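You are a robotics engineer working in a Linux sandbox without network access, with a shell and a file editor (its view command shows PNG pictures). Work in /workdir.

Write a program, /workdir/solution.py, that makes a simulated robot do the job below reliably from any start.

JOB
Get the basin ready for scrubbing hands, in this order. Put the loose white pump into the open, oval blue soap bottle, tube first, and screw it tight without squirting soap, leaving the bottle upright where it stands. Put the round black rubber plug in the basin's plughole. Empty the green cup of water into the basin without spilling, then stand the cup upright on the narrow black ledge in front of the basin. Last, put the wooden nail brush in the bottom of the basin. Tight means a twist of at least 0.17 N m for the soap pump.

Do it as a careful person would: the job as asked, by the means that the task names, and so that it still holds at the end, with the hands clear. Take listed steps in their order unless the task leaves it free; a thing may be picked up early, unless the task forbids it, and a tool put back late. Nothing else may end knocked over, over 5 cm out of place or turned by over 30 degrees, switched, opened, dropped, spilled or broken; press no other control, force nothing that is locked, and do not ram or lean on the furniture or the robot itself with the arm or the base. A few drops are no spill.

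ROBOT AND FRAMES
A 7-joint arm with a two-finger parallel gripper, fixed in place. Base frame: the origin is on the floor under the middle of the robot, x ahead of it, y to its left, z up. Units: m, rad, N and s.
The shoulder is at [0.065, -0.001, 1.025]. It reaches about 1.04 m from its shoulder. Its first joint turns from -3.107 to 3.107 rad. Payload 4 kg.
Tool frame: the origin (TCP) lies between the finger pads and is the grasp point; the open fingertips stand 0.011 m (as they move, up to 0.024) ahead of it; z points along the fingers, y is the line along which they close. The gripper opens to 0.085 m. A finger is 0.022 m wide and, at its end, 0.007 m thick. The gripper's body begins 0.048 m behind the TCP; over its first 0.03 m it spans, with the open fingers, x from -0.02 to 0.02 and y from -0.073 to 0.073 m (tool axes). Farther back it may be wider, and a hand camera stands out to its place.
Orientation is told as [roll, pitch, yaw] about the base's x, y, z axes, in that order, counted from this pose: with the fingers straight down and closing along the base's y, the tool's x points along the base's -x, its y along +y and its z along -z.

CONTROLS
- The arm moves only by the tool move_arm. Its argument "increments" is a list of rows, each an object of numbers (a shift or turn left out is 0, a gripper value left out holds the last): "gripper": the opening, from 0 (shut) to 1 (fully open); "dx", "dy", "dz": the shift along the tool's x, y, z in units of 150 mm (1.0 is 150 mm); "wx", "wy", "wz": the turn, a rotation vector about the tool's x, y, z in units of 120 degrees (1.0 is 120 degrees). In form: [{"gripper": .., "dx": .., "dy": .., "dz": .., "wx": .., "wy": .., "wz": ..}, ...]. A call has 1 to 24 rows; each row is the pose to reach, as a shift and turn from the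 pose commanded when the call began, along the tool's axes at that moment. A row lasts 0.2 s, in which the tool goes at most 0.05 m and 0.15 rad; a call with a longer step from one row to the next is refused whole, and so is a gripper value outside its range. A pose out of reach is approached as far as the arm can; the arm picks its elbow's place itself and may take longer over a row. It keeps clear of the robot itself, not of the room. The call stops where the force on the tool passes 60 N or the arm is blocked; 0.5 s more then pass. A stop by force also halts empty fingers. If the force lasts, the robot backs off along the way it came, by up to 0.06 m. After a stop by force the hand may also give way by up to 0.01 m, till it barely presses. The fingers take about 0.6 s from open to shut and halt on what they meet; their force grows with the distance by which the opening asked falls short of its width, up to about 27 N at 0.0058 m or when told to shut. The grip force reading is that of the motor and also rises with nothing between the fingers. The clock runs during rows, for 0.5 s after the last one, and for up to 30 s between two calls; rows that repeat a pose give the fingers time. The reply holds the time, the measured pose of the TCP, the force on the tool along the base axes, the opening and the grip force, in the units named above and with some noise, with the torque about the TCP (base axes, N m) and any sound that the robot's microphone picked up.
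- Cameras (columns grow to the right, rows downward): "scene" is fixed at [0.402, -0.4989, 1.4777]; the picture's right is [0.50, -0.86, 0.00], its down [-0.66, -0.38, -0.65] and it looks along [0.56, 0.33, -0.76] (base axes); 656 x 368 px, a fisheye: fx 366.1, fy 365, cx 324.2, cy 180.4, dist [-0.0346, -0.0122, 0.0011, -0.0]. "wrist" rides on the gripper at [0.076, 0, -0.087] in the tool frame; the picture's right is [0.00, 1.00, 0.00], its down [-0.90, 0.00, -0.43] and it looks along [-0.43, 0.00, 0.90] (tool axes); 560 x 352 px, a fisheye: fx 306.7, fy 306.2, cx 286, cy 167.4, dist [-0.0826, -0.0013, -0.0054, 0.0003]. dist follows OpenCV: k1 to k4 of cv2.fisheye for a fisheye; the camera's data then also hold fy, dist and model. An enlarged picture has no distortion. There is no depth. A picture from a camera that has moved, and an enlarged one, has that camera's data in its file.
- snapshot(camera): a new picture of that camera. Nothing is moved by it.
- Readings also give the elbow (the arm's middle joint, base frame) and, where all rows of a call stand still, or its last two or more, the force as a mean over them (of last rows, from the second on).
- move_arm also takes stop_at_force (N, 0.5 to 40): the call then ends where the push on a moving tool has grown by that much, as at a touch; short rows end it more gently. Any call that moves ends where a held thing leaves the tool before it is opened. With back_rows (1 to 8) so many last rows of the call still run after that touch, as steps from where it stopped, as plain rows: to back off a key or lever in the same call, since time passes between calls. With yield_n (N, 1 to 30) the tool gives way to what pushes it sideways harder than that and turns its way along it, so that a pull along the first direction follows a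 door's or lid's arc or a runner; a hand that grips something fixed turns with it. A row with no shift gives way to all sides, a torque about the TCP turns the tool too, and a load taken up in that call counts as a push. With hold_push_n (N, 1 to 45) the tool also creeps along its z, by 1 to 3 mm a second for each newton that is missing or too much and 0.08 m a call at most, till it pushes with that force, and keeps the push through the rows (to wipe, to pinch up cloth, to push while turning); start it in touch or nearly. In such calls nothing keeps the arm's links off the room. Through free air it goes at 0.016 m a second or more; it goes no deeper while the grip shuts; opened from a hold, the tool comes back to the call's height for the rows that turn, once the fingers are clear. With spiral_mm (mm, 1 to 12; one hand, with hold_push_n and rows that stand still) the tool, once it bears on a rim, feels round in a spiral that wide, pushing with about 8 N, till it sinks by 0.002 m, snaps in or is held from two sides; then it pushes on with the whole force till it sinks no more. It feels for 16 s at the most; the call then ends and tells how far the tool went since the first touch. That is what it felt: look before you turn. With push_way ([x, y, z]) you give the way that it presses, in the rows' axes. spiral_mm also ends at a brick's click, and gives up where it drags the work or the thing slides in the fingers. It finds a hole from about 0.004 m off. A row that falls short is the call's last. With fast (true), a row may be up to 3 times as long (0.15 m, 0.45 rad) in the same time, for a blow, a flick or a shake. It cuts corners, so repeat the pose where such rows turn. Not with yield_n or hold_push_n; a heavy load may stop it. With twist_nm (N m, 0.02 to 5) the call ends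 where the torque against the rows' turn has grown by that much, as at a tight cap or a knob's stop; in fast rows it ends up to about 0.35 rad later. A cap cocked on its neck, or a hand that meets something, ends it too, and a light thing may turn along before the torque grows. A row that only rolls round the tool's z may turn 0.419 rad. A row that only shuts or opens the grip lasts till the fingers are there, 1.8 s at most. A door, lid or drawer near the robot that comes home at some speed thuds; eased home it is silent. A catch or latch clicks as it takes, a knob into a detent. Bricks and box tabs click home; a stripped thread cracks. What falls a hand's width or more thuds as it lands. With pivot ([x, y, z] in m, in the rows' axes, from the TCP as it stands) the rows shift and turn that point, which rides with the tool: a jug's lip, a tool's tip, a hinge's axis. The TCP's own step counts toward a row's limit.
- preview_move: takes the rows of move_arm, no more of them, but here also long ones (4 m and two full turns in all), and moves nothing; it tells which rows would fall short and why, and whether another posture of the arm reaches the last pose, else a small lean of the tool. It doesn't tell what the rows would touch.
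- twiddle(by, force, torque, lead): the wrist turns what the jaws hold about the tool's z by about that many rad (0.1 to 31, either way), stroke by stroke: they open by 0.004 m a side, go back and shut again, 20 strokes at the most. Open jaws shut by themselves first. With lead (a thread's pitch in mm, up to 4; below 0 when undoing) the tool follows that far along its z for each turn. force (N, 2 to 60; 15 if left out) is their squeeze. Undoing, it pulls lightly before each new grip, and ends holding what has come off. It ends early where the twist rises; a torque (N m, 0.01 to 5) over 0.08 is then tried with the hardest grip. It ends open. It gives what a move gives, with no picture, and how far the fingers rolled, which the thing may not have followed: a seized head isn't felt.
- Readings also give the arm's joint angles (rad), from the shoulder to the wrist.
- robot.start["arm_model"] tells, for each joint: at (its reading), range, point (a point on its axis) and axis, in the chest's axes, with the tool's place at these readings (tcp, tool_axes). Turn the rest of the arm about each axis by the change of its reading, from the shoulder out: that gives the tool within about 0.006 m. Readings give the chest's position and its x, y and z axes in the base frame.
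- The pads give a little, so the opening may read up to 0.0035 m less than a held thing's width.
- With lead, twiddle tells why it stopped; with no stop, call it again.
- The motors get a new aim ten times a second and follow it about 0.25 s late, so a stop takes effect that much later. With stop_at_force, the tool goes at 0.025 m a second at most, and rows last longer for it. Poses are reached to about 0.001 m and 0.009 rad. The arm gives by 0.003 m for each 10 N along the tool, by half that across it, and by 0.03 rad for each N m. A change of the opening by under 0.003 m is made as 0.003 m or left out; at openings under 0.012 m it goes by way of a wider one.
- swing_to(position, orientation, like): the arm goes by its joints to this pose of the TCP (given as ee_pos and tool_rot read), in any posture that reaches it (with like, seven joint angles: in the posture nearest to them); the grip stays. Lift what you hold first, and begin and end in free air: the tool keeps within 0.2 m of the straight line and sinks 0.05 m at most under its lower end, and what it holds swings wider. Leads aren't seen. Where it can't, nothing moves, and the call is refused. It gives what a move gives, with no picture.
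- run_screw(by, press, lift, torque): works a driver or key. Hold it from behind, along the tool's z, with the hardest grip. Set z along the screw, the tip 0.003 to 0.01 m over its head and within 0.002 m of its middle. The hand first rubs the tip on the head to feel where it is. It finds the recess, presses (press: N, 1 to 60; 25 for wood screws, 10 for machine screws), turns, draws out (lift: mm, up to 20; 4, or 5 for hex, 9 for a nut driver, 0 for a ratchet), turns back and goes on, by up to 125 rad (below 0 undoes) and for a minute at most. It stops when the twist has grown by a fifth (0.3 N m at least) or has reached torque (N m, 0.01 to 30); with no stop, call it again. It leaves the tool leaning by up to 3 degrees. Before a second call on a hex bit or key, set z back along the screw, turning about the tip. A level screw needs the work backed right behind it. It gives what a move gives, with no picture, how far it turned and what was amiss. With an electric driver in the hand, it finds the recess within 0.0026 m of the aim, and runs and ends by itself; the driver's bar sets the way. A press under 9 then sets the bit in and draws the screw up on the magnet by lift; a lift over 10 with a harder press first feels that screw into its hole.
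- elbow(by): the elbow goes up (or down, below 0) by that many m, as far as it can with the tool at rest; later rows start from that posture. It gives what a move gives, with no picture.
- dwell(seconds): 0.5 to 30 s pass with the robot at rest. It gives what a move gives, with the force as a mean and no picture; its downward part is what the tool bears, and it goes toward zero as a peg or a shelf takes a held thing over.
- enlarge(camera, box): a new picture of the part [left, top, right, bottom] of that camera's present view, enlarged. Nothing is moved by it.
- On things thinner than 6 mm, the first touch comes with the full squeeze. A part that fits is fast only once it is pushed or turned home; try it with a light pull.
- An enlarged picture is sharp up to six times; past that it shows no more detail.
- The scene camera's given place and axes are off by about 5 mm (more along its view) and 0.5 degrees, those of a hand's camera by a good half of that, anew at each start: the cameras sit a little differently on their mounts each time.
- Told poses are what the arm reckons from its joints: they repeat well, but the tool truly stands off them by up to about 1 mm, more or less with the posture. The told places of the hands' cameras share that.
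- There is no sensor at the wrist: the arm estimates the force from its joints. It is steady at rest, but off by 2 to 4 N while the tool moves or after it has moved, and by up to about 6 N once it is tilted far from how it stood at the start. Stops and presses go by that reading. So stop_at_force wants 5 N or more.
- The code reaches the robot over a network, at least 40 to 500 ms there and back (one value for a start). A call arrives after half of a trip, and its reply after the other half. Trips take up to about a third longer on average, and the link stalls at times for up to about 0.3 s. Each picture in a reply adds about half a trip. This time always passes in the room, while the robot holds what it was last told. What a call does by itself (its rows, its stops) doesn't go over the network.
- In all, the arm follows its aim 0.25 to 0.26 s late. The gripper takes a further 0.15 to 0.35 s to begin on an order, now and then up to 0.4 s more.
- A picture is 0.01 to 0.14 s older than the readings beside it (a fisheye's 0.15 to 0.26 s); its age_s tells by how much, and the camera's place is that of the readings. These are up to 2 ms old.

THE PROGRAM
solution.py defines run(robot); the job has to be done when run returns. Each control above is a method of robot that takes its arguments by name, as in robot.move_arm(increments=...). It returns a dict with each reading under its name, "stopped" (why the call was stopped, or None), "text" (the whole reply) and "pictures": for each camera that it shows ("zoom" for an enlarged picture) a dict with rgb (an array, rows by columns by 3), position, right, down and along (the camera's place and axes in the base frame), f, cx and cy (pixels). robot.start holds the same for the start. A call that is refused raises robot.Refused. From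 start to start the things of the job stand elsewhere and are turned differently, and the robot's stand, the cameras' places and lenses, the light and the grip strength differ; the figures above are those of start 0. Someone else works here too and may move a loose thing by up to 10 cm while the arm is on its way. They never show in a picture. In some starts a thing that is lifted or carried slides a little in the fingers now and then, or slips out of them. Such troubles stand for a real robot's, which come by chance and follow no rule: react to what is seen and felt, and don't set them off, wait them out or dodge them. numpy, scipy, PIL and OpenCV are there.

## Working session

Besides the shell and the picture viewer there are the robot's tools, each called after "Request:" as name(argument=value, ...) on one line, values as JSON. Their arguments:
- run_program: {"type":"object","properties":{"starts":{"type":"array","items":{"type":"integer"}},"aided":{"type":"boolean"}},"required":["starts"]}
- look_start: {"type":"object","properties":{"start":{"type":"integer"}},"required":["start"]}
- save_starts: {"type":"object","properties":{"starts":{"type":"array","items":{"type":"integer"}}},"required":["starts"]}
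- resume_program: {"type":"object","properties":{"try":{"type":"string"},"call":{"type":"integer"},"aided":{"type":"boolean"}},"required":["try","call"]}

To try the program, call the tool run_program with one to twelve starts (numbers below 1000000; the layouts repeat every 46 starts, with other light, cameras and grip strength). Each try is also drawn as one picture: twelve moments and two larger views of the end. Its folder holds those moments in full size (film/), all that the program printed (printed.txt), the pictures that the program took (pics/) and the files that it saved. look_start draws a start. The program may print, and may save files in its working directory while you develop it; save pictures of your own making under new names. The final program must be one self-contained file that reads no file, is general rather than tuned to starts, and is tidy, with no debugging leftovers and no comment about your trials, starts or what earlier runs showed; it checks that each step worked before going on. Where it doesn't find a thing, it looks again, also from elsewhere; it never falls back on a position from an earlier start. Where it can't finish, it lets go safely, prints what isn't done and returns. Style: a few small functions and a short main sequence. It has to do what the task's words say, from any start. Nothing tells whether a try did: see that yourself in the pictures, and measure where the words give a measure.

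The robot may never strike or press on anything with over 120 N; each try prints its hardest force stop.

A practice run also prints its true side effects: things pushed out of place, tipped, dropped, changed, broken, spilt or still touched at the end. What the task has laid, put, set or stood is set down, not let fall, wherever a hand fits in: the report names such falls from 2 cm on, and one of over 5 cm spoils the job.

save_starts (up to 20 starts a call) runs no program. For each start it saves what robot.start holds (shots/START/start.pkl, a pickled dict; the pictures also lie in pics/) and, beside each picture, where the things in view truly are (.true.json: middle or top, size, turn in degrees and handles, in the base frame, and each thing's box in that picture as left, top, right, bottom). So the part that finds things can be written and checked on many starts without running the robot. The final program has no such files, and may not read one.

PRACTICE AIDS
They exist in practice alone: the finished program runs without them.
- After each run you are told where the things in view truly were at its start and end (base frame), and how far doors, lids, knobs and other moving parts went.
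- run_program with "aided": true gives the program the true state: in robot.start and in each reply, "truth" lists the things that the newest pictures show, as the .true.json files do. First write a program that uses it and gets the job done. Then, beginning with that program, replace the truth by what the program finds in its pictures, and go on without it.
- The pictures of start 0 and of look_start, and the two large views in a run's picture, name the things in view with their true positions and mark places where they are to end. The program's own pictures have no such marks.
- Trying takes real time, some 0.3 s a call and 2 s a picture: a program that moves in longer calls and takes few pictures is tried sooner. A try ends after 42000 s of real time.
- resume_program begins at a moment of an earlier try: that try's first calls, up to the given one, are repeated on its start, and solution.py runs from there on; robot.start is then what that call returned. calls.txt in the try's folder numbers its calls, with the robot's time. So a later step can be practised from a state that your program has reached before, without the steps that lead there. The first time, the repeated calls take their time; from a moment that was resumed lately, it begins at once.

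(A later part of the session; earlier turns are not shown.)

```bash
cd /workdir/dev && cat p3_cam.py
```

```text
# ---------------------------------------------------------------- seeing

def oval(length, width, power=2.):
    round_ = np.exp(1j * np.linspace(0, 2 * np.pi, 96, endpoint=False))
    points = np.c_[round_.real, round_.imag]
    return np.sign(points) * np.abs(points) ** (2 / power) * [length, width]


def turned(*profile):
    """The outline of a thing that is round about x, from pairs of x and radius in mm."""
    side = np.array(profile) / 1000
    return np.vstack([side, side[::-1] * [1, -1]])


def rings(*radii):
    return [oval(radius, radius) for radius in radii]


Part = namedtuple('Part', 'outlines height tint')  # flat outlines, their height over the thing's foot, their colour
WHITE, DARK, ANY = (1.3, 1.3, 1.3, 0), (-1, -1, -1, 300), (0, 0, 0, 0)
BLUE, GREEN, WOOD = (-5, 0, 5, 0), (-4, 8, -4, 0), (8, 0, -8, 0)
COUNTER = np.array([(-.275, -.305), (.265, -.305), (.265, -.557), (.7, -.557), (.7, -.1), (.25, -.1), (.17, -.145),
                    (-.275, -.14)])
BASIN = Part([oval(.236, .174, 4)], RIM - TOP, WHITE)
SHAPES = {  # the turn in degrees after which a thing looks the same, and its parts
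    'washstand': (360, BASIN, Part([COUNTER], 0, DARK)),
    'basin': (180, BASIN),
    'plughole': (0, Part(rings(.0357, .0205), .003, ANY)),
    'bottle': (180, Part([oval(.041, .029)], .037, BLUE)),
    'neck': (0, Part(rings(.0115, .0099), .122, ANY)),
    'pump': (360, Part([turned((-77, 10), (-69, 10), (-69, 6.3), (-59.5, 6.3), (-59.5, 3.8), (-50, 3.8), (-50, 7.5),
                               (-44, 7.5), (-44, 14.2), (-26, 14.2), (-26, 5.7), (-7, 5.7), (-1, 3), (7, 2.8),
                               (7, 2.1), (50, 2.1))], .0145, WHITE)),
    'spout': (360, Part([turned((-11, 7), (-8, 10.5), (8, 10.5), (34, 3.5))], .158, WHITE),
              Part(rings(.0142), .133, ANY)),
    'plug': (0, Part(rings(.0232), .012, ANY)),
    'ring': (180, Part([oval(.0095, .0015, 4)], .034, WHITE)),
    'cup': (0, Part(rings(.037), .1, GREEN)),
    'brush': (180, Part([oval(.047, .018, 7)], .03, WOOD))}


def extent(part):
    return np.linalg.norm(np.vstack(part.outlines), axis=1).max()


def lattice(plane, reach, step):
    """Points on a pose's x-y plane, so many steps to either side along x and y."""
    x, y = np.meshgrid(*(np.arange(-count, count + 1) * step for count in reach))
    return carry(plane, np.stack([x, y, 0 * x], -1))


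def blur(image, sigma):
    return cv2.GaussianBlur(image, (0, 0), sigma)


def edges(image):
    """The direction of edges as the cosine and sine of twice its angle; near 1 in size on a clear edge."""
    down, right = np.gradient(blur(np.atleast_3d(image), .8).reshape(*image.shape[:2], -1), axis=(0, 1))
    field = ((right + 1j * down) ** 2).mean(-1)
    field /= np.sqrt(np.abs(field) * blur(np.abs(field), 2)) + .5
    return [field.real, field.imag]


def stencil(part, yaw, step):
    """A part's edges, and its inside less its surroundings, as filters for a picture with that step."""
    half = int(extent(part) / step) + 6
    body = np.zeros((8 * half + 4,) * 2, np.uint8)
    corners = [(outline @ turn(Z, yaw)[:2, :2].T / step + half) * 4 + 1.5 for outline in part.outlines]
    cv2.fillPoly(body, [np.round(points * 16).astype(np.int32) for points in corners], 255, shift=4)
    body = cv2.resize(body, None, fx=.25, fy=.25, interpolation=cv2.INTER_AREA).astype(np.float32) / 255
    down, right = np.gradient(body)
    border = (right + 1j * down) ** 2
    border /= np.abs(border).sum()
    around = cv2.dilate(body, np.ones((9, 9))) - body
    return border.real, border.imag, body / body.sum() - around / around.sum()


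def project(lens, pose, points):
    """Where a camera at a pose sees points."""
    seen = (points - place(pose)) @ pose[:3, :3]
    off = np.linalg.norm(seen[..., :2], axis=-1, keepdims=True) + 1e-12
    angle = np.minimum(np.arctan2(off, seen[..., 2:]), 1.3)
    fisheye = lens.get('model') == 'fisheye'
    radius = angle * np.polyval([*lens['dist'][::-1], 1], angle ** 2) if fisheye else np.tan(angle)
    return seen[..., :2] / off * radius * [lens['f'], lens.get('fy', lens['f'])] + [lens['cx'], lens['cy']]


class Picture:
    """A picture of the wrist camera, and where it was taken from."""

    def __init__(self, arm, data):
        self.data, self.rgb = data, data['rgb'].astype(np.float32)
        self.pose = arm.base @ frame(data['right'], data['down'], data['along'], data['position']) @ arm.mount
        self.free = np.ones(self.rgb.shape[:2], np.float32)
        balls = hand_balls(arm.width)[:20]
        for share in np.linspace(0, 1, 8):
            for ball in balls[:-4] * share + balls[4:] * (1 - share):
                centre = carry(arm.pose, ball[None, :3])[0]
                radius = data['f'] * (ball[3] + .002) / np.linalg.norm(centre - place(self.pose))
                cv2.circle(self.free, project(data, self.pose, centre).astype(int).tolist(), int(radius), 0, -1)

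    def lay_out(self, plane, reach, step):
        """The picture as it lies on a pose's x-y plane: its colours, and what of it is in view."""
        pixels = project(self.data, self.pose, lattice(plane, reach, step)).astype(np.float32)
        coarser = step * self.data['f'] / gap(plane, self.pose)
        rgb = cv2.remap(blur(self.rgb, coarser / 2.5), pixels, None, cv2.INTER_LINEAR, borderMode=cv2.BORDER_REPLICATE)
        return rgb, cv2.remap(self.free, pixels, None, cv2.INTER_NEAREST)


def tint(rgb, colour):
    return np.clip((rgb @ np.float32(colour[:3]) + colour[3]) / (rgb.sum(-1) + 150), 0, 1)


def match(picture, part, guess, reach, yaws, step):
    """How well a part fits (1 at best), for each yaw and each place within reach of a guess."""
    margin = int(extent(part) / step) + 7
    rgb, free = picture.lay_out(guess @ shift(z=part.height), reach + margin, step)
    layers = [layer * free for layer in (*edges(rgb), tint(rgb, part.tint))]
    marks = [sum(cv2.filter2D(layer, -1, kernel) for layer, kernel in zip(layers, stencil(part, yaw, step)))
             for yaw in yaws]
    return np.array(marks)[:, margin:-margin, margin:-margin] / (1 + any(part.tint))


def find(picture, name, guess, reach, sweep=180, finest=.0004, allowed=None):
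    """Search for a thing round a guess, from coarse to fine; gives how well it fits and its pose."""
    symmetry, *parts = SHAPES[name]
    step, spin = extent(parts[0]) / 24, 6 * DEG
    reach, turns = np.ceil(np.broadcast_to(reach, 2) / step), min(sweep, symmetry // 2) // 6
    while True:
        yaws = np.arange(-turns, turns + 1) * spin
        marks = np.mean([match(picture, part, guess, reach, yaws, step) for part in parts], axis=0)
        points = lattice(guess, reach, step)
        if allowed:
            marks -= ~allowed(points[..., 0], points[..., 1], yaw_of(guess) + yaws[:, None, None])
        best = np.unravel_index(marks.argmax(), marks.shape)
        guess = shift(*points[best[1:]] - place(guess)) @ guess @ turn(Z, yaws[best[0]])
        if step < 1.4 * max(finest, gap(guess @ shift(z=parts[0].height), picture.pose) / picture.data['f']):
            return marks[best], guess
        step, spin, reach, turns = step / 2, spin / 2, np.minimum(2 * reach, 4), min(turns, 3)


# ---------------------------------------------------------------- looking

CAMERA = shift(.076, 0, -.087) @ turn(Z, 90 * DEG) @ turn(X, -25.5 * DEG)
ON_COUNTER = shift(z=TOP)
SURVEYS = [(.17, -.3, 90), (.4, -.33, 150), (-.02, -.26, 60), (.3, -.25, 30)]  # x, y, heading
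SURE = {'bottle': .4, 'pump': .4, 'plug': .4, 'cup': .35, 'brush': .45, 'plughole': .3, 'neck': .5, 'spout': .3}


def snap(arm):
    return Picture(arm, arm.robot.snapshot(camera='wrist')['pictures']['wrist'])


def zoom(arm, point, radius):
    """An enlarged picture of what lies within a radius of a point."""
    lens, camera = arm.robot.start['pictures']['wrist'], arm.pose @ CAMERA
    size = np.array(lens['rgb'].shape[1::-1])
    middle = np.clip(project(lens, camera, point), 20, size - 20)
    half = lens['f'] * np.arctan2(radius, np.linalg.norm(point - place(camera)))
    box = np.r_[np.maximum(middle - half, 0), np.minimum(middle + half, size)]
    return Picture(arm, arm.robot.enlarge(camera='wrist', box=box.astype(int).tolist())['pictures']['zoom'])


def go_over(cell, point, distance, heading=None, radius=0., tilt=0):
    """Bring the camera over a point, as straight as the room allows and with the basin out of the way."""
    options = np.array(list(product((0, .06), headings(15), np.array([0, -15, 15, -30, 30]) * DEG)))
    cameras = np.array([shift(*point) @ pointing(way, tilt * DEG + slant) @ shift(z=-distance - more) @ turn(Z, np.pi / 2)
                        for more, way, slant in options])
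    views, shares = cameras @ np.linalg.inv(CAMERA), np.linspace(.1, 1, 12)[:, None]
    sights = point + shares[..., None] * (place(cameras) - point)
    hidden = (basin_distance(sights) < radius * (1 - shares)).any(0)
    turning = cell.effort(views) / 5 if heading is None else np.abs(wrap(options[:, 1] - heading)) / 2
    cell.travel(cell.choose(views[:, None], costs=turning + 2 * hidden + np.abs(options) @ [8, 0, 3])[0])
    cell.arm.robot.dwell(seconds=.5)


def look_at(cell, name, guess, heading=None):
    """Look for a thing from above a guess; gives its pose, or None, and the picture."""
    size = extent(SHAPES[name][1])
    point = place(guess) + Z * BULK.get(name, [0])[-1]
    go_over(cell, point, .21, heading, size)
    picture = zoom(cell.arm, point, size + .03)
    mark, pose = find(picture, name, shift(*place(guess)), .03, finest=.0002)
    return (pose if mark > SURE[name] else None), picture


def on_counter(x, y, _):
    return (x > -.27) & (x < .57) & (y > np.where(x > .25, -.56, -.32)) & (y < np.where(x > .2, -.06, -.13))


def survey(cell, names, spot=0):
    """Note roughly where things stand on the counter."""
    x, y, heading = SURVEYS[spot % len(SURVEYS)]
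    go_over(cell, np.array([x, y, TOP]), .45, heading * DEG, tilt=-10)
    picture = snap(cell.arm)
    for name in names:
        mark, pose = find(picture, name, ON_COUNTER @ shift(.15, -.31), (.42, .25), finest=.002, allowed=on_counter)
        if mark > .7 * SURE[name]:
            cell.things[name] = pose


def locate(cell, name):
    """Note exactly where a thing is, searching for it if need be; gives the picture that shows it."""
    for spot in range(len(SURVEYS) + 1):
        for _ in range(2 if name in cell.things else 0):
            guess = cell.things[name]
            pose, picture = look_at(cell, name, guess)
            if pose is None:
                break
            cell.things[name] = find(picture, 'ring', pose, 0)[1] if name == 'plug' else pose
            if gap(pose, guess) < .012:
                return picture
        survey(cell, [name], spot)
    raise Trouble(f'the {name} is nowhere to be seen')


def before_robot(x, y, yaw):
    """Whether a basin at that place in the base frame would have the robot in front of it."""
    return np.hypot(x + .65 * np.sin(yaw), y - .65 * np.cos(yaw)) < .35


def find_washstand(cell):
    """Set the frame roughly, and find the plughole."""
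    arm = cell.arm
    for camera in ('wrist', 'scene', 'wrist', 'wrist'):
        arm.set_frame(arm.base)
        picture = Picture(arm, arm.robot.snapshot(camera=camera)['pictures'][camera])
        mark, pose = find(picture, 'washstand', ON_COUNTER, 1, finest=.004, allowed=before_robot)
        if mark > .15:
            arm.set_frame(shift(z=-TOP) @ pose)
            hole, _ = look_at(cell, 'plughole', shift(z=BASIN_FLOOR - .004))
            if hole is not None:
                return hole
        elif camera == 'scene':
            arm.move(shift(*(place(arm.pose) - arm.pivots[1]) * [-.2, -.2, 0]) @ arm.pose @ turn(Z, 60 * DEG), stop_at_force=12)
    raise Trouble('the basin is nowhere to be seen')


def calibrate(cell, hole):
    """Correct the camera's place by the plughole's size and by how it seems to move as the hand goes round it."""
    terms, seen = [], []
    for heading in (0, 90, 180):
        pose, picture = look_at(cell, 'plughole', hole, heading * DEG)
        require(pose is not None, 'the plughole is not seen clearly')
        fits = [find(picture, 'plughole', shift(z=rise) @ pose, .003, finest=.0002) for rise in np.linspace(-.011, .011, 23)]
        seen.extend(place(max(fits, key=lambda fit: fit[0])[1]) - place(hole))
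        terms.extend(np.c_[X, Y, -picture.pose[:3, :3]])
    x, y, *error = np.linalg.lstsq(terms, seen, rcond=None)[0]
    cell.arm.mount = cell.arm.mount @ shift(*error)
    return shift(x, y) @ hole


def get_bearings(cell):
    hole = calibrate(cell, find_washstand(cell))
    go_over(cell, np.array([0, -.05, RIM]), .36, 90 * DEG, tilt=10)
    mark, basin = find(snap(cell.arm), 'basin', ON_COUNTER, .06, sweep=12, finest=.001)
    require(mark > .35, 'the basin is not seen clearly')
    origin = shift(z=-TOP) @ basin
    cell.arm.set_frame(origin)
    cell.things['plughole'] = np.linalg.inv(origin) @ hole
```

```bash
cd /workdir/dev && cat p4_task.py shim.py; cat l.sh b.sh
```

```text
# ---------------------------------------------------------------- taking and putting

def approach(grasp, back=.06, up=.06):
    """The way in to a grasp: from above and behind it."""
    before = grasp @ shift(z=-back)
    return [shift(z=up) @ before, shift(z=up / 2) @ before, before, grasp @ shift(z=-back / 2), grasp]


def plan_grasp(cell, name, grasps, costs, opening, uses):
    """The best grasp (given in the thing's frame) with which the thing can also be used."""
    paths = np.array([approach(cell.things[name] @ grasp) for grasp in grasps])
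    marks = cell.rate(paths, width=opening, ignore=[name])
    best, best_mark = None, -np.inf
    for i in np.argsort(costs - marks)[:24]:
        if marks[i] > .05 and marks[i] - costs[i] > best_mark:
            hold = np.linalg.inv(grasps[i])
            mark = min(marks[i], *(cell.rate(use(hold), width=opening, ignore=[name, 'neck']).max() + .1 for use in uses))
            if mark > .05 and mark - costs[i] > best_mark:
                best, best_mark = i, mark - costs[i]
    require(best is not None, f'there is no way to take the {name}')
    return grasps[best]


def still_there(cell, name):
    mark, pose = find(snap(cell.arm), name, cell.things[name], .02, sweep=18, finest=.001)
    return mark > .6 * SURE[name] and gap(pose, cell.things[name]) < .008


def take(cell, name, grasps, costs, opening, widths, uses):
    """Grip a thing, watching on the way in that it stays where it is; gives its pose in the tool's frame."""
    arm = cell.arm
    for watchful in (True, True, True, False):
        locate(cell, name)
        path = approach(cell.things[name] @ plan_grasp(cell, name, grasps, costs, opening, uses))
        cell.travel(path[0])
        arm.grip(opening)
        arrived = all((not watchful or still_there(cell, name)) and not arm.move(pose, step=.025, stop_at_force=12)
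                      for pose in path[2:])
        if arrived and widths[0] < arm.grip(0) < widths[1]:
            hold = np.linalg.inv(arm.pose) @ cell.things.pop(name)
            cell.load, cell.source = load_balls(name, hold), arm.pose
            return hold
        arm.grip(opening)
        arm.move(*path[np.argmin(gap(np.array(path), arm.pose))::-1], step=.025)
    raise Trouble(f'the {name} cannot be gripped')


def bring(cell, paths, ignore=()):
    """Carry what is held to the beginning of the best of some paths; gives that path."""
    path = cell.choose(paths, costs=cell.effort(paths[:, 0]) / 30, load=cell.load[:0], ignore=ignore)
    cell.travel(path[0])
    return path


def set_down(arm, force=9):
    """Lower what is held till it is borne, and take the push off again."""
    for _ in range(3):
        require(not arm.press(force, rows=9), 'what was held has got away')
        if arm.force[2] > force / 2:
            break
    arm.press(1, rows=4)


def let_go(cell, opening, back=.06, up=.06):
    cell.arm.grip(opening)
    cell.load = cell.load[:0]
    cell.arm.move(*approach(cell.arm.pose, back, up)[::-1], step=.025)


def free_hand(cell):
    """Put back what is still held, and get clear."""
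    arm = cell.arm
    arm.press(1, rows=3)
    if len(cell.load) and arm.grip(0) > .002:
        arm.move(shift(z=np.clip(1.06 - arm.pose[2, 3], .01, .13)) @ arm.pose, step=.02)
        cell.travel(at_least(cell.source, z=cell.source[2, 3] + .15))
        arm.move(shift(z=.015) @ cell.source, step=.025, stop_at_force=10)
        set_down(arm)
    let_go(cell, min(OPEN, max(arm.width + .025, .045)), back=.03, up=np.clip(1 - arm.pose[2, 3], 0, .1))


# ---------------------------------------------------------------- the pump

NECK, PRESS, STROKE = .122, 34, 130 * DEG
COLLAR = shift(-.0345, 0, .0145)


def locate_top(cell, name):
    """Note where the bottle is, and its open neck or the pump's spout."""
    mark, pose = find(locate(cell, 'bottle'), name, cell.things['bottle'], .012, finest=.0001)
    require(mark > SURE[name], f"the bottle's {name} is not to be seen")
    cell.things[name] = pose


def pump_paths(cell, hold):
    """Ways down into the bottle's neck, each ending with the collar on the rim."""
    neck = shift(*place(cell.things['neck']) + Z * (NECK + .009))
    ends = [neck @ turn(Z, heading) @ turn(Y, 90 * DEG) @ np.linalg.inv(hold @ COLLAR) for heading in headings(10)]
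    return np.array([[shift(z=z) @ end for z in (.125, .06, 0)] for end in ends])


def insert_pump(cell):
    arm = cell.arm
    locate_top(cell, 'neck')
    options = [(tilt, flip) for tilt in (40, 30, 50, 20, 10) for flip in (0, 180)]
    grasps = np.array([COLLAR @ pointing(0, tilt * DEG) @ turn(Z, flip * DEG) @ shift(z=-.0145) for tilt, flip in options])
    costs = np.array([abs(tilt - 40) / 60 + flip / 600 for tilt, flip in options])
    hold = take(cell, 'pump', grasps, costs, .05, (.024, .032), [lambda hold: pump_paths(cell, hold)])
    zz(cell, 'pump', hold)
    arm.reach(shift(z=.03) @ arm.pose, within=.005, step=.01)
    arm.reach(shift(z=.2) @ arm.pose, within=.005)
    zz(cell, 'pump', hold)
    path = bring(cell, pump_paths(cell, hold), ignore=['neck'])
    arm.reach(path[0])
    zz(cell, 'pump', hold)
    require(not arm.move(shift(z=.012) @ path[-1], step=.015, stop_at_force=10), 'the tube does not go in')
    for spiral in (3, 5, 7):
        arm.reach(shift(z=.004) @ path[-1], within=.0004, step=.015)
        zz(cell, 'pump', hold)
        arm.press(6, rows=3, spiral_mm=spiral)
        if .005 < path[-1][2, 3] - arm.pose[2, 3] < .014:
            cell.things['spout'] = cell.things.pop('neck')
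            return let_go(cell, .05)
    raise Trouble('the collar does not go over the neck')


def twist_head(cell, angle, force):
    """Turn the pump clockwise by its head, with the fingertips pressing on its collar; gives how the bottle turned."""
    arm, before = cell.arm, yaw_of(cell.things['bottle'])
    grasps = [cell.things['spout'] @ shift(z=.157) @ pointing(side, 0) for side in (0, np.pi)]
    paths = np.array([[grasp @ turn(Z, part) for part in np.linspace(0, angle, 5)] for grasp in grasps])
    path = cell.choose(paths, costs=cell.effort(paths[:, 0]) / 10, width=.045, ignore=['spout'])
    cell.travel(shift(z=.05) @ path[0])
    arm.grip(.045)
    require(not arm.move(shift(z=.004) @ path[0], step=.02, stop_at_force=12), "the fingers miss the pump's head")
    arm.reach(path[0], within=.0006)
    width = arm.grip(0)
    require(.017 < width < .025, "the pump's head is not between the fingers")
    if force:
        arm.grip(width + .0035)
        arm.press(8)
        arm.grip(0)
        arm.press(force)
    arm.move(arm.pose @ turn(Z, angle), spin=.14, **({'hold_push_n': force} if force else {}))
    if force:
        arm.press(1)
    let_go(cell, .045, up=0)
    locate_top(cell, 'spout')
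    return angle / 2 + wrap(before - yaw_of(cell.things['bottle']) - angle / 2, np.pi)


def tighten_pump(cell):
    """Turn the pump till the pressed-down bottle slips round with it, which takes about twice the twist asked."""
    locate_top(cell, 'spout')
    slips = []
    while not slips or slips[-1] < 45 * DEG:
        require(len(slips) < 10, 'the pump does not come tight')
        slips.append(twist_head(cell, STROKE, PRESS))
    while abs(sum(slips)) > 12 * DEG:
        require(len(slips) < 14, 'the bottle does not turn back')
        slips.append(twist_head(cell, max(-sum(slips), -STROKE), 0))


# ---------------------------------------------------------------- the plug

def plug_paths(cell, hold):
    ends = [cell.things['plughole'] @ turn(Z, heading) @ np.linalg.inv(hold) for heading in headings(15)]
    return np.array([[shift(z=.15) @ end @ shift(z=-.02), shift(z=.08) @ end, shift(z=.014) @ end] for end in ends])


def put_plug(cell):
    arm = cell.arm
    options = [(heading, tilt) for heading in headings(15) for tilt in np.array([0, 12, 24, 36, 48]) * DEG]
    grasps = np.array([turn(Z, heading) @ shift(.006 * np.sin(tilt), 0, .0135 + .011 * np.sin(tilt))
                       @ pointing(0, tilt) @ shift(z=-.024) for heading, tilt in options])
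    costs = np.array([tilt + .4 * abs(np.sin(heading)) for heading, tilt in options])
    hold = take(cell, 'plug', grasps, costs, .04, (.003, .026), [lambda hold: plug_paths(cell, hold)])
    zz(cell, 'plug', hold)
    arm.reach(approach(arm.pose)[2], within=.005)
    arm.reach(shift(z=.14) @ arm.pose, within=.005)
    path = bring(cell, plug_paths(cell, hold))
    arm.move(path[1], step=.025)
    arm.reach(path[2], step=.025)
    zz(cell, 'plug', hold)
    set_down(arm, 15)
    let_go(cell, .04, back=0, up=.1)
    cell.things['plug'] = cell.things['plughole']
    locate(cell, 'plug')
    require(gap(cell.things['plug'], cell.things['plughole']) < .003, 'the plug does not sit in the plughole')


# ---------------------------------------------------------------- the cup

CUP_RADIUS, CUP_HEIGHT, CARRY = .037, .1, .16


def pour_paths(cell, hold, start):
    """Ways from a pose to the basin, with the cup upright, and on to tip it about its lip."""
    facing, shares = np.arctan2(-hold[2, 1], -hold[2, 0]) + np.pi, np.linspace(0, 1, 9)
    lips = np.linalg.inv([hold @ turn(Z, facing + way * DEG) @ shift(CUP_RADIUS, 0, CUP_HEIGHT) for way in range(-90, 91, 30)])
    tips = np.array([[shift(*spot) @ turn(Z, heading + share * veer * DEG) @ turn(Y, share * 112 * DEG) for share in shares]
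                     for spot in ((.03, -.03, .92), (.05, -.055, .95)) for heading in headings(30) for veer in (-50, 0, 50)])
    tippings = (tips[:, None] @ lips[:, None]).reshape(-1, len(shares), 4, 4)
    tippings = tippings[np.argsort(tippings[:, 0, 2, 3] - cell.rate(tippings[:, ::2], width=.07, load=cell.load[:0]))[:40]]
    return np.array([[*resample([start, at_least(tipping[0], z=start[2, 3])], count=8), *tipping] for tipping in tippings])


def ledge_paths(hold):
    spots = [shift(x, -.245, TOP) @ turn(Z, heading) for x in (.11, .14, .17, .2) for heading in headings(15)]
    return np.array([[shift(z=CARRY) @ end, shift(z=.08) @ end, *approach(end)] for end in spots @ np.linalg.inv(hold)])


def empty_cup(cell):
    arm = cell.arm
    options = [(heading, tilt) for heading in headings(15) for tilt in np.array([45, 55, 65, 75]) * DEG]
    grasps = np.array([shift(z=.072) @ pointing(heading, tilt) @ shift(z=-.008) for heading, tilt in options])
    costs = np.array([abs(tilt - 55 * DEG) / 2 for _, tilt in options])
    lifted = lambda hold: shift(z=CARRY) @ cell.things['cup'] @ np.linalg.inv(hold)
    hold = take(cell, 'cup', grasps, costs, OPEN, (.055, .076), [lambda hold: pour_paths(cell, hold, lifted(hold)), ledge_paths])
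    zz(cell, 'cup', hold)
    arm.reach(shift(z=CARRY) @ arm.pose, within=.005, step=.02)
    zz(cell, 'cup', hold)
    paths = pour_paths(cell, hold, arm.pose)
    path = cell.choose(paths, costs=paths[:, 8, 2, 3] * 2, load=cell.load[:0])
    require(not arm.move(*path[:9], step=.02, spin=.07), 'the cup does not get to the basin')
    zz(cell, 'cup', hold)
    stopped = arm.move(*path[9:11], spin=.08) or arm.move(*path[11:], spin=.03)
    arm.robot.dwell(seconds=2)
    zz(cell, 'cup', hold)
    arm.move(*path[np.argmin(gap(path, arm.pose)):6:-1])
    require(not stopped, 'the cup cannot be tipped')
    path = bring(cell, ledge_paths(hold))
    arm.reach(shift(z=.016) @ path[-1], step=.025)
    zz(cell, 'cup', hold)
    set_down(arm)
    cell.things['cup'] = shift(*(arm.pose @ hold)[:2, 3], TOP)
    let_go(cell, OPEN)
    picture = locate(cell, 'cup')
    x, y, _ = place(cell.things['cup'])
    require(abs(x) < .23 and abs(y + .243) < .03, 'the cup does not stand on the ledge')
    bottom, _ = picture.lay_out(cell.things['cup'] @ shift(z=.01), (10, 10), .0015)
    require(tint(bottom, GREEN).mean() > .4, 'there is still water in the cup')


# ---------------------------------------------------------------- the brush

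def brush_paths(hold):
    spots = [shift(.07 * np.cos(round_), .06 * np.sin(round_) - .006, BASIN_FLOOR + .005) @ turn(Z, round_ + side) @ turn(X, lean)
             for round_ in np.array([20, 0, -25, -50, 160, 180, 205, 230]) * DEG
             for side in (90 * DEG, -90 * DEG) for lean in (0, .2, -.2)]
    return np.array([[shift(z=.15) @ end, shift(z=.08) @ end, shift(z=.018) @ end] for end in spots @ np.linalg.inv(hold)])


def put_brush(cell):
    arm = cell.arm
    options = list(product((0, 180), (0, 15, -15), (0, 15, -15, 30, -30, 45, 60), (0, 12, -12, 24, -24, 34, -34), (0, .02, -.02)))
    grasps = np.array([shift(along, 0, .021 + abs(lean) / 5000) @ pointing((side + skew) * DEG, tilt * DEG, lean * DEG) @ shift(z=-.013)
                       for side, skew, tilt, lean, along in options])
    costs = np.abs(options) @ [0, .01, .003, .01, 3]
    hold = take(cell, 'brush', grasps, costs, .052, (.03, .047), [brush_paths])
    zz(cell, 'brush', hold)
    require(not arm.move(shift(z=.005) @ arm.pose, *approach(arm.pose, up=.14)[2::-1]), 'the brush is not lifted')
    path = bring(cell, brush_paths(hold))
    arm.reach(path[-1], step=.025)
    zz(cell, 'brush', hold)
    set_down(arm)
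    cell.things['brush'] = shift(*(arm.pose @ hold)[:2, 3], BASIN_FLOOR + .005)
    let_go(cell, .052, back=0, up=.15)
    locate(cell, 'brush')
    require((np.abs(cell.things['brush'][:2, 3]) < (.11, .08)).all(), 'the brush does not lie in the bottom of the basin')


# ---------------------------------------------------------------- the job

STEPS = [  # what to do, what to look over first, what it achieves
    (get_bearings, [], 'find the basin'),
    (insert_pump, ['bottle', 'pump', 'plug', 'cup', 'brush'], 'put the pump into the bottle'),
    (tighten_pump, [], 'screw the pump tight'),
    (put_plug, ['plug', 'cup', 'brush'], 'plug the basin'),
    (empty_cup, ['cup', 'brush'], 'empty the cup and stand it on the ledge'),
    (put_brush, ['brush'], 'put the brush in the basin')]


def attempt(cell, step, loose):
    """Carry out a step, beginning afresh after a mishap; tells whether it got done."""
    for _ in range(4):
        try:
            if loose:
                survey(cell, loose)
            step(cell)
            return True
        except (Trouble, cell.arm.robot.Refused) as trouble:
            print(f'{step.__name__}: {trouble}')
            with suppress(Trouble, cell.arm.robot.Refused):
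                free_hand(cell)
    return False


def run(robot):
    cell = Cell(robot)
    for done, (step, loose, _) in enumerate(STEPS):
        if not attempt(cell, step, loose):
            print('Not done:', '; '.join(aim for *_, aim in STEPS[done:]))
            return
    with suppress(Trouble, robot.Refused):
        survey(cell, [])


# ---- dev shim
import traceback,sys,pickle,time
np.set_printoptions(precision=4,suppress=True,linewidth=250)
_log=open('log.txt','w',buffering=1)
def log(*a): print(*a,file=_log)
TRUE={}; CELL=[]; KEEP=[]
NAMES={'blue soap bottle':'bottle','soap pump':'pump','rubber basin plug':'plug','plastic cup':'cup','nail brush':'brush','plughole':'plughole','white basin':'basin','soap pump head':'head'}
def note(r):
    tr=r.get('truth') or []
    if isinstance(tr,dict): tr=tr.get('things',[])
    for t in tr:
        if t['name'] in NAMES: TRUE[NAMES[t['name']]]=dict(t,t=r.get('t'))
    return r
def stack(skip=()):
    f=sys._getframe(2); names=[]
    while f and f.f_code.co_name not in('run','attempt') and len(names)<6: names.append(f.f_code.co_name); f=f.f_back
    return '<'.join(n for n in names if n not in('send','move','<genexpr>','<listcomp>'))[:26]
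_read=Arm.read
SKIP=('t','ee_pos','tool_rot','wrist_force','moment','gripper_width','gripper_force','joint angles','elbow','chest position','chest axes',"joints allow a turn about the tool's z of",'mean force','truth','stops so far')
def read(self,r):
    out=_read(self,r)
    extra=[l[:130] for l in r.get('text','').split('\n') if l.split(':')[0] not in SKIP and l]
    log('m',stack(),r['t'],place(self.pose),'q',self.joints.round(1),'F',self.force.round(0),'w',self.width,r['gripper_force'],extra or '')
    return out
Arm.read=read
def true_pose(cell,name):
    t=TRUE[{'spout':'pump','neck':'bottle','ring':'plug','washstand':'basin'}.get(name,name)]; P=cell.arm.base@shift(*t.get('centre',t.get('top')))@turn(Z,t.get('yaw',0)*DEG)
    if name=='spout': P=P@turn(Z,-90*DEG)
    if name=='pump':
        h=place(cell.arm.base@shift(*TRUE['head']['centre']))-place(P); a=yaw_of(P)+np.pi/2
        if np.cos(a)*h[0]+np.sin(a)*h[1]>0: a+=np.pi
        P=shift(*place(P))@turn(Z,a)@shift(-.0125)
    return P,t
_find=find
def find(picture,name,guess,reach,*a,**k):
    t0=time.time(); m,P=_find(picture,name,guess,reach,*a,**k); e=''
    try:
        T,t=true_pose(CELL[0],name); sym=SHAPES[name][0]*DEG
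        e='err %s %.0f  z %.3f tilt %s @%s'%(((place(P)-place(T))[:2]*1000).round(1),wrap(yaw_of(P)-yaw_of(T),sym)/DEG if sym else 0,T[2,3],t.get('tilt'),t['t'])
    except KeyError: pass
    if 'calibrate' not in stack() or 'look_at' in stack(): log('  f',stack(),name,'%.2f'%m,place(P)[:2],'%.0f'%(yaw_of(P)/DEG),'off %.1f'%(gap(P,guess)*1000),e,'%.1fs'%(time.time()-t0))
    return m,P
def zz(cell,name,hold):
    arm=cell.arm; P=arm.pose@hold; note(arm.robot.snapshot(camera='wrist')); rec=dict(name=name,hold=hold,tool=arm.pose,width=arm.width,base=arm.base,mount=arm.mount,true=dict(TRUE),things=dict(cell.things))
    rec['wrist']=LAST['pictures']['wrist']
    if name=='pump': rec['zoom']=zoom(arm,place(P@shift(z=.0145)),.085).data
    KEEP.append(rec); t=TRUE.get(name)
    if t:
        c=P@{'pump':shift(.0125,0,.0145),'plug':shift(z=.019),'cup':shift(z=.05),'brush':shift(z=.017)}[name]
        d=(place(arm.base@shift(*t['centre']))-place(c))*1000; ax=c[:3,0] if name=='pump' else c[:3,2]
        log('  H',name,'in tool',(d@arm.pose[:3,:3]).round(1),'world',d.round(1),'tilt',t.get('tilt'),'expected %.0f'%np.degrees(np.arccos(min(1,abs(ax[2])))),'@',t['t'],LAST.get('t'))
LAST={}
class Spy:
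    def __init__(s,r): s.r=r; s.start=r.start; s.Refused=r.Refused
    def __getattr__(s,k):
        def call(**kw):
            r=getattr(s.r,k)(**kw)
            if k in('snapshot','enlarge'): note(r); LAST.clear(); LAST.update(r)
            return r
        return call
_init=Cell.__init__
def init(self,robot): _init(self,robot); CELL[:]=[self]
Cell.__init__=init
_require=require
def require(c,why):
    if not c: log('!!',why,stack())
    _require(c,why)
_attempt=attempt
def attempt(cell,step,loose):
    log('=====',step.__name__,place(cell.arm.mount)*1000); return _attempt(cell,step,loose)
_run=run
def run(robot):
    note(robot.start)
    try: _run(Spy(robot))
    except Exception as e: log('FAILED',traceback.format_exc()); print('FAILED',repr(e))
    pickle.dump(KEEP,open('keep.pkl','wb'))
#!/bin/bash
# usage: l.sh width grep-pattern [dirs]
cd /workdir; w=${1:-200}; p=${2:-.}; shift; shift; ds="$@"; [ -z "$ds" ] && { n=$(ls -d runs/* | tail -1 | cut -c6-8); ds=$(ls -d runs/${n}_*); }
for d in $ds; do echo "## $d"; grep -E "$p" $d/log.txt | sed 's/array(//g; s/; the commanded pose now.*//; s/\[ */[/g; s/  */ /g; s/\([[ -]\)0\./\1./g; s/ @None//; s/ tilt None//; s/ [.0-9]*s$//' | cut -c1-$w; done; date
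#!/bin/bash
cd /workdir/dev; cat p1_arm.py p2_plan.py p3_cam.py p4_task.py shim.py "$@" > ../solution.py; python3 -m pyflakes ../solution.py 2>/dev/null | head
```

```bash
cd /workdir/dev && cat t13.py; cat dd.py; cat mont.py; ls ../runs | tail -5; ./l.sh 170 '^  f|^!!|^=====|^  H' runs/029_start140 | head -150
```

```text
import json,glob,sys,cv2,numpy as np,pickle
from mont import mont
def zooms(run,near,z=None):
    out=[]
    for f in sorted(glob.glob(f'/workdir/runs/{run}/pics/*_zoom.png')):
        c=json.load(open(f[:-4]+'.json'))
        if np.hypot(*(np.array(c['position'][:2])-near))<.02 and c['along'][2]<-.9: out.append(f)
    return out
if __name__=='__main__':
    a=zooms('029_start100',(.248,.406))[1:5]; b=zooms('029_start140',(.372,-.287))[3:7]; c=zooms('029_start140',(.262,-.403))[-3:]+zooms('029_start100',(.507,.137))[-1:]
    mont(a+b+c,'m.png',4,400,400)
import pickle,glob,numpy as np,cv2
from mont import mont
def sets(pat='026'):
    out={}
    for f in sorted(glob.glob(f'/workdir/runs/{pat}*/data.pkl')):
        D=pickle.load(open(f,'rb'))
        if D['data']: out[f.split('/')[-2]]=D
    return out
def bgr(d): return np.ascontiguousarray(d['rgb'][:,:,::-1])
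import sys,cv2,numpy as np,glob
def mont(files,out,cols=3,W=640,H=480,gam=1.0):
    ims=[]
    for f in files:
        i=cv2.imread(f) if isinstance(f,str) else f
        s=min(W/i.shape[1],H/i.shape[0]); i=cv2.resize(i,None,fx=s,fy=s,interpolation=cv2.INTER_AREA if s<1 else cv2.INTER_CUBIC)
        if gam!=1: i=(255*(i/255.)**gam).astype(np.uint8)
        c=np.zeros((H,W,3),np.uint8); c[:i.shape[0],:i.shape[1]]=i[:H,:W]
        if isinstance(f,str): cv2.putText(c,'/'.join(f.split('/')[-3::2]),(4,14),0,.45,(0,255,255),1)
        ims.append(c)
    while len(ims)%cols: ims.append(np.zeros((H,W,3),np.uint8))
    cv2.imwrite(out,np.vstack([np.hstack(ims[k:k+cols]) for k in range(0,len(ims),cols)]))
if __name__=='__main__':
    import argparse
    p=argparse.ArgumentParser(); p.add_argument('f',nargs='+'); p.add_argument('-o',default='/workdir/dev/m.png'); p.add_argument('-c',type=int,default=3); p.add_argument('-W',type=int,default=560); p.add_argument('-H',type=int,default=400); p.add_argument('-g',type=float,default=1)
    a=p.parse_args(); mont(a.f,a.o,a.c,a.W,a.H,a.g)
028_start100
028_start130
028_start140
029_start100
029_start140
## runs/029_start140
===== get_bearings [. . .]
 f find_washstand<get_bearing washstand .37 [.5485 -.4514] -135 off 710.4 err [-7.5 5.6] 0 z .808 tilt 0
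 f look_at<find_washstand<get plughole .71 [.0056 .0035] 0 off 6.6 err [4.1 -. ] 0 z .772
 f look_at<calibrate<get_bear plughole .66 [.0058 .0019] 0 off 1.7 err [4.3 -1.7] 0 z .772
 f look_at<calibrate<get_bear plughole .70 [.0058 .0058] 0 off 2.2 err [4.3 2.2] 0 z .772
 f look_at<calibrate<get_bear plughole .58 [-.0028 .0061] 0 off 8.8 err [-4.3 2.6] 0 z .772
 f get_bearings basin .75 [-.0013 .0066] 0 off 6.7 err [. -2.7] -0 z .808 tilt 0
===== insert_pump [-4.0207 4.0212 5.0044]
 f survey bottle .59 [.0014 -.2519] 0 off 159.6 err [-11.3 -4.3] 6 z .805 tilt 0
 f survey pump .74 [.0654 -.2307] 162 off 116.0 err [-1.6 -1.6] 1 z .758 tilt 90
 f survey plug 1.29 [.1858 -.1805] 0 off 134.4 err [-.9 -2.1] 0 z .763 tilt 0
 f survey cup .51 [.3211 -.4595] 0 off 227.3 err [-2. -1.9] 0 z .794 tilt 0
 f survey brush .76 [-.1868 -.2057] 54 off 352.6 err [-.8 -1.2] 2 z .761 tilt 0
 f look_at<locate<locate_top< bottle .57 [.0112 -.2468] 0 off 11.1 err [-1.5 .8] 6 z .805 tilt 0
 f locate_top<insert_pump neck 1.17 [.0117 -.2489] 0 off 2.2 err [-1. -1.3] 0 z .805 tilt 0
 f look_at<locate<take<insert pump .80 [.066 -.23 ] 160 off .9 err [-1. -.9] -0 z .758 tilt 90
 f still_there<take<insert_pu pump .79 [.0652 -.2297] 160 off .8 err [-1.7 -.7] -0 z .758 tilt 90
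 f still_there<take<insert_pu pump .78 [.0652 -.2297] 160 off .8 err [-1.7 -.7] -0 z .758 tilt 90
 f still_there<take<insert_pu pump .80 [.0649 -.2305] 160 off 1.1 err [-2. -1.4] -0 z .758 tilt 90
 H pump in tool [-.8 1.1 . ] world [.9 .8 -.5] tilt 90 expected 90 @ None None
 H pump in tool [-1.4 .7 . ] world [1.2 .3 -.9] tilt 90 expected 90 @ None None
 f survey bottle .59 [.0014 -.2502] 0 off 160.2 err [-11.3 -2.6] 6 z .805 tilt 0
 f survey pump .74 [.0659 -.2291] 159 off 116.7 err [-1.1 -. ] -2 z .758 tilt 90
 f survey plug 1.28 [.1858 -.1805] 0 off 134.4 err [-.9 -2.1] 0 z .763 tilt 0
 f survey cup .29 [-.1383 -.2036] 0 off 307.3 err [-461.4 254. ] 0 z .794 tilt 0
 f survey brush .76 [-.1868 -.2057] 54 off 352.6 err [-.8 -1.2] 2 z .761 tilt 0
 f look_at<locate<locate_top< bottle .66 [.0115 -.2491] -12 off 10.2 err [-1.1 -1.4] -6 z .805 tilt 0
 f locate_top<insert_pump neck 1.14 [.0114 -.2488] -12 off .3 err [-1.3 -1.1] 0 z .805 tilt 0
 f look_at<locate<take<insert pump .78 [.0655 -.2303] 160 off 1.2 err [-1.4 -1.2] -0 z .758 tilt 90
 f still_there<take<insert_pu pump .77 [.0647 -.23 ] 160 off .8 err [-2.2 -.9] -0 z .758 tilt 90
 f still_there<take<insert_pu pump .76 [.0647 -.23 ] 160 off .8 err [-2.2 -.9] -0 z .758 tilt 90
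 f still_there<take<insert_pu pump .80 [.0647 -.23 ] 160 off .8 err [-2.2 -.9] -0 z .758 tilt 90
 H pump in tool [-.4 -.3 .3] world [-. -.3 -.5] tilt 90 expected 90 @ None None
 H pump in tool [-.9 -.4 .6] world [.2 -.5 -1. ] tilt 90 expected 90 @ None None
 H pump in tool [-.4 -.9 .4] world [1. -.3 -. ] tilt 1 expected 0 @ None None
 H pump in tool [-.5 -.1 .4] world [.6 .3 .2] tilt 1 expected 0 @ None None
===== tighten_pump [-4.0207 4.0212 5.0044]
 f look_at<locate<locate_top< bottle .38 [.0131 -.2495] -17 off 1.6 err [.4 -1.8] -10 z .805 tilt 0
 f survey<locate<locate_top<t bottle .55 [.0031 -.2502] -12 off 158.6 err [-9.6 -2.6] -5 z .805 tilt 0
 f look_at<locate<locate_top< bottle .43 [.0127 -.2491] -14 off 9.7 err [.1 -1.5] -7 z .805 tilt 0
 f locate_top<tighten_pump spout .54 [.0136 -.2488] -36 off .9 err [.9 -1.2] -2 z .817 tilt 0
 f look_at<locate<locate_top< bottle .45 [.0119 -.2476] -16 off 1.8 err [-.8 -1.4] -6 z .805 tilt 0
 f locate_top<twist_head<tigh spout .50 [.0107 -.2472] -164 off 1.3 err [-2. -.9] 0 z .816 tilt 0
 f look_at<locate<locate_top< bottle .45 [.0074 -.2504] -15 off 5.3 err [-2.5 -1.4] -6 z .805 tilt 0
 f locate_top<twist_head<tigh spout .50 [.0084 -.2488] 66 off 1.9 err [-1.5 .3] 0 z .815 tilt 0
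 f look_at<locate<locate_top< bottle .43 [.0063 -.251 ] -16 off 1.2 err [-2.1 -1.9] -6 z .805 tilt 0
 f locate_top<twist_head<tigh spout .41 [.0089 -.2514] -66 off 2.6 err [.4 -2.3] -3 z .814 tilt 0
 f look_at<locate<locate_top< bottle .42 [.0082 -.2501] -14 off 2.1 err [-1.7 .3] -1 z .805 tilt 0
 f locate_top<twist_head<tigh spout .54 [.008 -.2495] 169 off .7 err [-1.9 1. ] 2 z .813 tilt 0
 f look_at<locate<locate_top< bottle .47 [.006 -.2509] 74 off 2.3 err [-.3 -1.1] 7 z .805 tilt 0
 f locate_top<twist_head<tigh spout .49 [.0058 -.25 ] 39 off .9 err [-.5 -.2] -1 z .813 tilt 0
 f look_at<locate<locate_top< bottle .45 [.0052 -.2493] -13 off 1.7 err [-.4 -1.7] 6 z .805 tilt 0
 f locate_top<twist_head<tigh spout .51 [.003 -.2491] 131 off 2.3 err [-2.6 -1.4] -2 z .813 tilt 0
===== put_plug [-4.0207 4.0212 5.0044]
 f survey plug 1.28 [.1858 -.1805] 0 off 134.4 err [-.9 -2.1] 0 z .763 tilt 0
 f survey cup .31 [-.1383 -.2036] 0 off 307.3 err [-461.4 254. ] 0 z .794 tilt 0
 f survey brush .77 [-.1888 -.2057] 54 off 354.5 err [-2.8 -1.2] 2 z .761 tilt 0
 f look_at<locate<take<put_pl plug 1.25 [.186 -.1802] 0 off .3 err [-.6 -1.9] 0 z .763 tilt 0
 f locate<take<put_plug ring .36 [.186 -.1802] 6 off .0 err [-.6 -1.9] -5 z .763 tilt 0
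 f still_there<take<put_plug plug 1.12 [.185 -.1803] 6 off 1.0 err [-1.6 -2. ] 0 z .763 tilt 0
 f still_there<take<put_plug plug .22 [.1783 -.1898] 6 off 12.3 err [2.9 50.8] 0 z .763 tilt 0
 f look_at<locate<take<put_pl plug .11 [.1853 -.1826] 0 off 2.5 err [10. 57.9] 0 z .763 tilt 0
 f survey<locate<take<put_plu plug 1.29 [.1742 -.2414] 0 off 72.8 err [-1.2 -.8] 0 z .763 tilt 0
 f look_at<locate<take<put_pl plug 1.35 [.1739 -.2416] 0 off .3 err [-1.4 -1. ] 0 z .763 tilt 0
 f locate<take<put_plug ring .42 [.1739 -.2416] 0 off .0 err [-1.4 -1. ] -4 z .763 tilt 0
 f still_there<take<put_plug plug 1.42 [.1739 -.2416] 0 off .0 err [-1.4 -1. ] 0 z .763 tilt 0
 f still_there<take<put_plug plug 1.36 [.1739 -.2416] 0 off .0 err [-1.4 -1. ] 0 z .763 tilt 0
 f still_there<take<put_plug plug 1.37 [.1739 -.2416] 0 off .0 err [-1.4 -1. ] 0 z .763 tilt 0
 H plug in tool [-.2 1.9 -. ] world [.7 1.8 . ] tilt 0 expected 0 @ None None
 H plug in tool [-.9 .3 .4] world [-.5 -.6 -.6] tilt 0 expected 0 @ None None
 f look_at<locate<put_plug plug 1.24 [.0023 -.0049] 0 off .5 err [-.5 -2. ] 0 z .791 tilt 1
 f locate<put_plug ring .54 [.0023 -.0049] 30 off .0 err [-.5 -2. ] 0 z .791 tilt 1
===== empty_cup [-4.0207 4.0212 5.0044]
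 f survey cup .31 [-.1383 -.2036] 0 off 307.3 err [-461.4 254. ] 0 z .794 tilt 0
 f survey brush .77 [-.1888 -.2057] 54 off 354.5 err [-2.8 -1.2] 2 z .761 tilt 0
 f look_at<locate<take<empty_ cup .09 [-.1568 -.2208] 0 off 25.2 err [-479.9 236.9] 0 z .794 tilt 0
 f survey<locate<take<empty_c cup .31 [-.1383 -.2036] 0 off 307.3 err [-461.4 254. ] 0 z .794 tilt 0
 f look_at<locate<take<empty_ cup .08 [-.1564 -.2208] 0 off 24.9 err [-479.5 236.9] 0 z .794 tilt 0
 f survey<locate<take<empty_c cup .69 [.3211 -.4595] 0 off 227.3 err [-2. -1.9] 0 z .794 tilt 0
 f look_at<locate<take<empty_ cup .77 [.3219 -.4586] 0 off 1.2 err [-1.2 -.9] 0 z .794 tilt 0
 f still_there<take<empty_cup cup .74 [.3211 -.4586] 0 off .8 err [-2. -.9] 0 z .794 tilt 0
 f still_there<take<empty_cup cup .73 [.3211 -.4586] 0 off .8 err [-2. -.9] 0 z .794 tilt 0
 f still_there<take<empty_cup cup .81 [.3204 -.4586] 0 off 1.5 err [-2.8 -.9] 0 z .794 tilt 0
 H cup in tool [.6 .5 .6] world [-.2 .9 . ] tilt 0 expected 0 @ None None
 H cup in tool [.2 -.7 .6] world [-.9 -. -.3] tilt 0 expected 0 @ None None
 H cup in tool [.5 -.4 -. ] world [-.5 .1 .4] tilt 0 expected 0 @ None None
 H cup in tool [.6 -.5 .8] world [-.3 1.1 . ] tilt 112 expected 68 @ None None
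 H cup in tool [.8 -.4 .2] world [-.7 .2 .4] tilt 0 expected 0 @ None None
 f look_at<locate<empty_cup cup .86 [.1696 -.2455] 0 off 1.2 err [-.8 -1.4] 0 z .794 tilt 0
!! there is still water in the cup empty_cup
 f survey cup .82 [.17 -.2452] 0 off 67.8 err [-.3 -1.2] 0 z .794 tilt 0
 f survey brush .76 [-.1868 -.2057] 54 off 352.6 err [-.8 -1.2] 2 z .761 tilt 0
 f look_at<locate<take<empty_ cup .85 [.1691 -.2454] 0 off 1.0 err [-1.3 -1.3] 0 z .794 tilt 0
 f still_there<take<empty_cup cup .78 [.1683 -.2454] 0 off .8 err [-2.1 -1.3] 0 z .794 tilt 0
 f still_there<take<empty_cup cup .84 [.1683 -.2454] 0 off .8 err [-2.1 -1.3] 0 z .794 tilt 0
 f still_there<take<empty_cup cup .81 [.1691 -.2447] 0 off .8 err [-1.3 -.6] 0 z .794 tilt 0
 H cup in tool [-.1 .8 -.2] world [.6 .6 . ] tilt 0 expected 0 @ None None
 H cup in tool [.1 .5 -.5] world [.5 .2 .4] tilt 0 expected 0 @ None None
 H cup in tool [.1 .4 .5] world [.1 .6 -.2] tilt 0 expected 0 @ None None
 H cup in tool [.1 .5 -.4] world [.3 -.5 -.4] tilt 112 expected 68 @ None None
 H cup in tool [.1 1.3 .4] world [.3 1.3 -.1] tilt 0 expected 0 @ None None
 f look_at<locate<empty_cup cup .86 [.169 -.2447] 0 off 1.6 err [-.7 -1.3] 0 z .794 tilt 0
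===== put_brush [-4.0207 4.0212 5.0044]
 f survey brush .75 [-.1888 -.2057] 54 off 354.5 err [-2.8 -1.2] 2 z .761 tilt 0
 f look_at<locate<take<put_br brush .81 [-.1871 -.2061] 52 off 1.7 err [-1.1 -1.6] -0 z .761 tilt 0
 f still_there<take<put_brush brush .82 [-.1873 -.2047] 52 off 1.4 err [-1.3 -.2] -0 z .761 tilt 0
 f still_there<take<put_brush brush .75 [-.1867 -.2039] 52 off 2.2 err [-.7 .6] -0 z .761 tilt 0
 f still_there<take<put_brush brush .74 [-.1875 -.2033] 52 off 2.8 err [-1.5 1.2] -0 z .761 tilt 0
 H brush in tool [-1.4 2.7 1.8] world [-1.7 3. . ] tilt 1 expected 0 @ None None
 H brush in tool [-1.9 3.2 1.3] world [-.8 3.8 . ] tilt 13 expected 12 @ None None
 f look_at<locate<put_brush brush .67 [.0368 -.0274] 36 off 25.8 err [-1.3 -.4] 0 z .798 tilt 5
 f look_at<locate<put_brush brush .86 [.0371 -.0269] 36 off .6 err [-1.1 .1] 0 z .798 tilt 5
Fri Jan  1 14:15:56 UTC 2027
```

```bash
cd /workdir/runs/029_start140 && ls pics | head -20; ls pics | wc -l; cat pics/$(ls pics | grep zoom.json | head -1); echo; head -30 calls.txt | cut -c1-200; cat printed.txt | head -20
```

```text
000_scene.json
000_scene.png
000_wrist.json
000_wrist.png
001_wrist.json
001_wrist.png
005_zoom.json
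005_zoom.png
008_zoom.json
008_zoom.png
012_zoom.json
012_zoom.png
018_zoom.json
018_zoom.png
023_wrist.json
023_wrist.png
027_wrist.json
027_wrist.png
031_zoom.json
031_zoom.png
180
{"position": [0.5491, -0.4517, 0.983], "right": [-0.9669, -0.255, -0.001], "down": [-0.255, 0.9669, 0.0013], "along": [0.0006, 0.0015, -1.0], "f": 848.9, "cx": 279.8, "cy": 281.2, "age_s": 0.157}
1 0.1 s snapshot
2 6.1 s swing_to
3 7.2 s dwell
4 7.2 s enlarge
5 8.4 s move_arm
6 9.4 s dwell
7 9.5 s enlarge
8 13.9 s move_arm
9 14.9 s dwell
10 15.0 s enlarge
11 18.9 s move_arm
12 27.1 s swing_to
13 28.2 s dwell
14 28.3 s enlarge
15 37.3 s swing_to
16 38.1 s move_arm
17 39.1 s dwell
18 39.2 s snapshot
19 42.2 s move_arm
20 43.2 s dwell
21 43.3 s snapshot
22 51.2 s swing_to
23 52.2 s dwell
24 52.3 s enlarge
25 54.1 s move_arm
26 55.2 s dwell
27 55.2 s enlarge
28 57.1 s move_arm
29 58.3 s move_arm
30 58.3 s snapshot
insert_pump: it found no way there; nothing moved
empty_cup: there is still water in the cup
```

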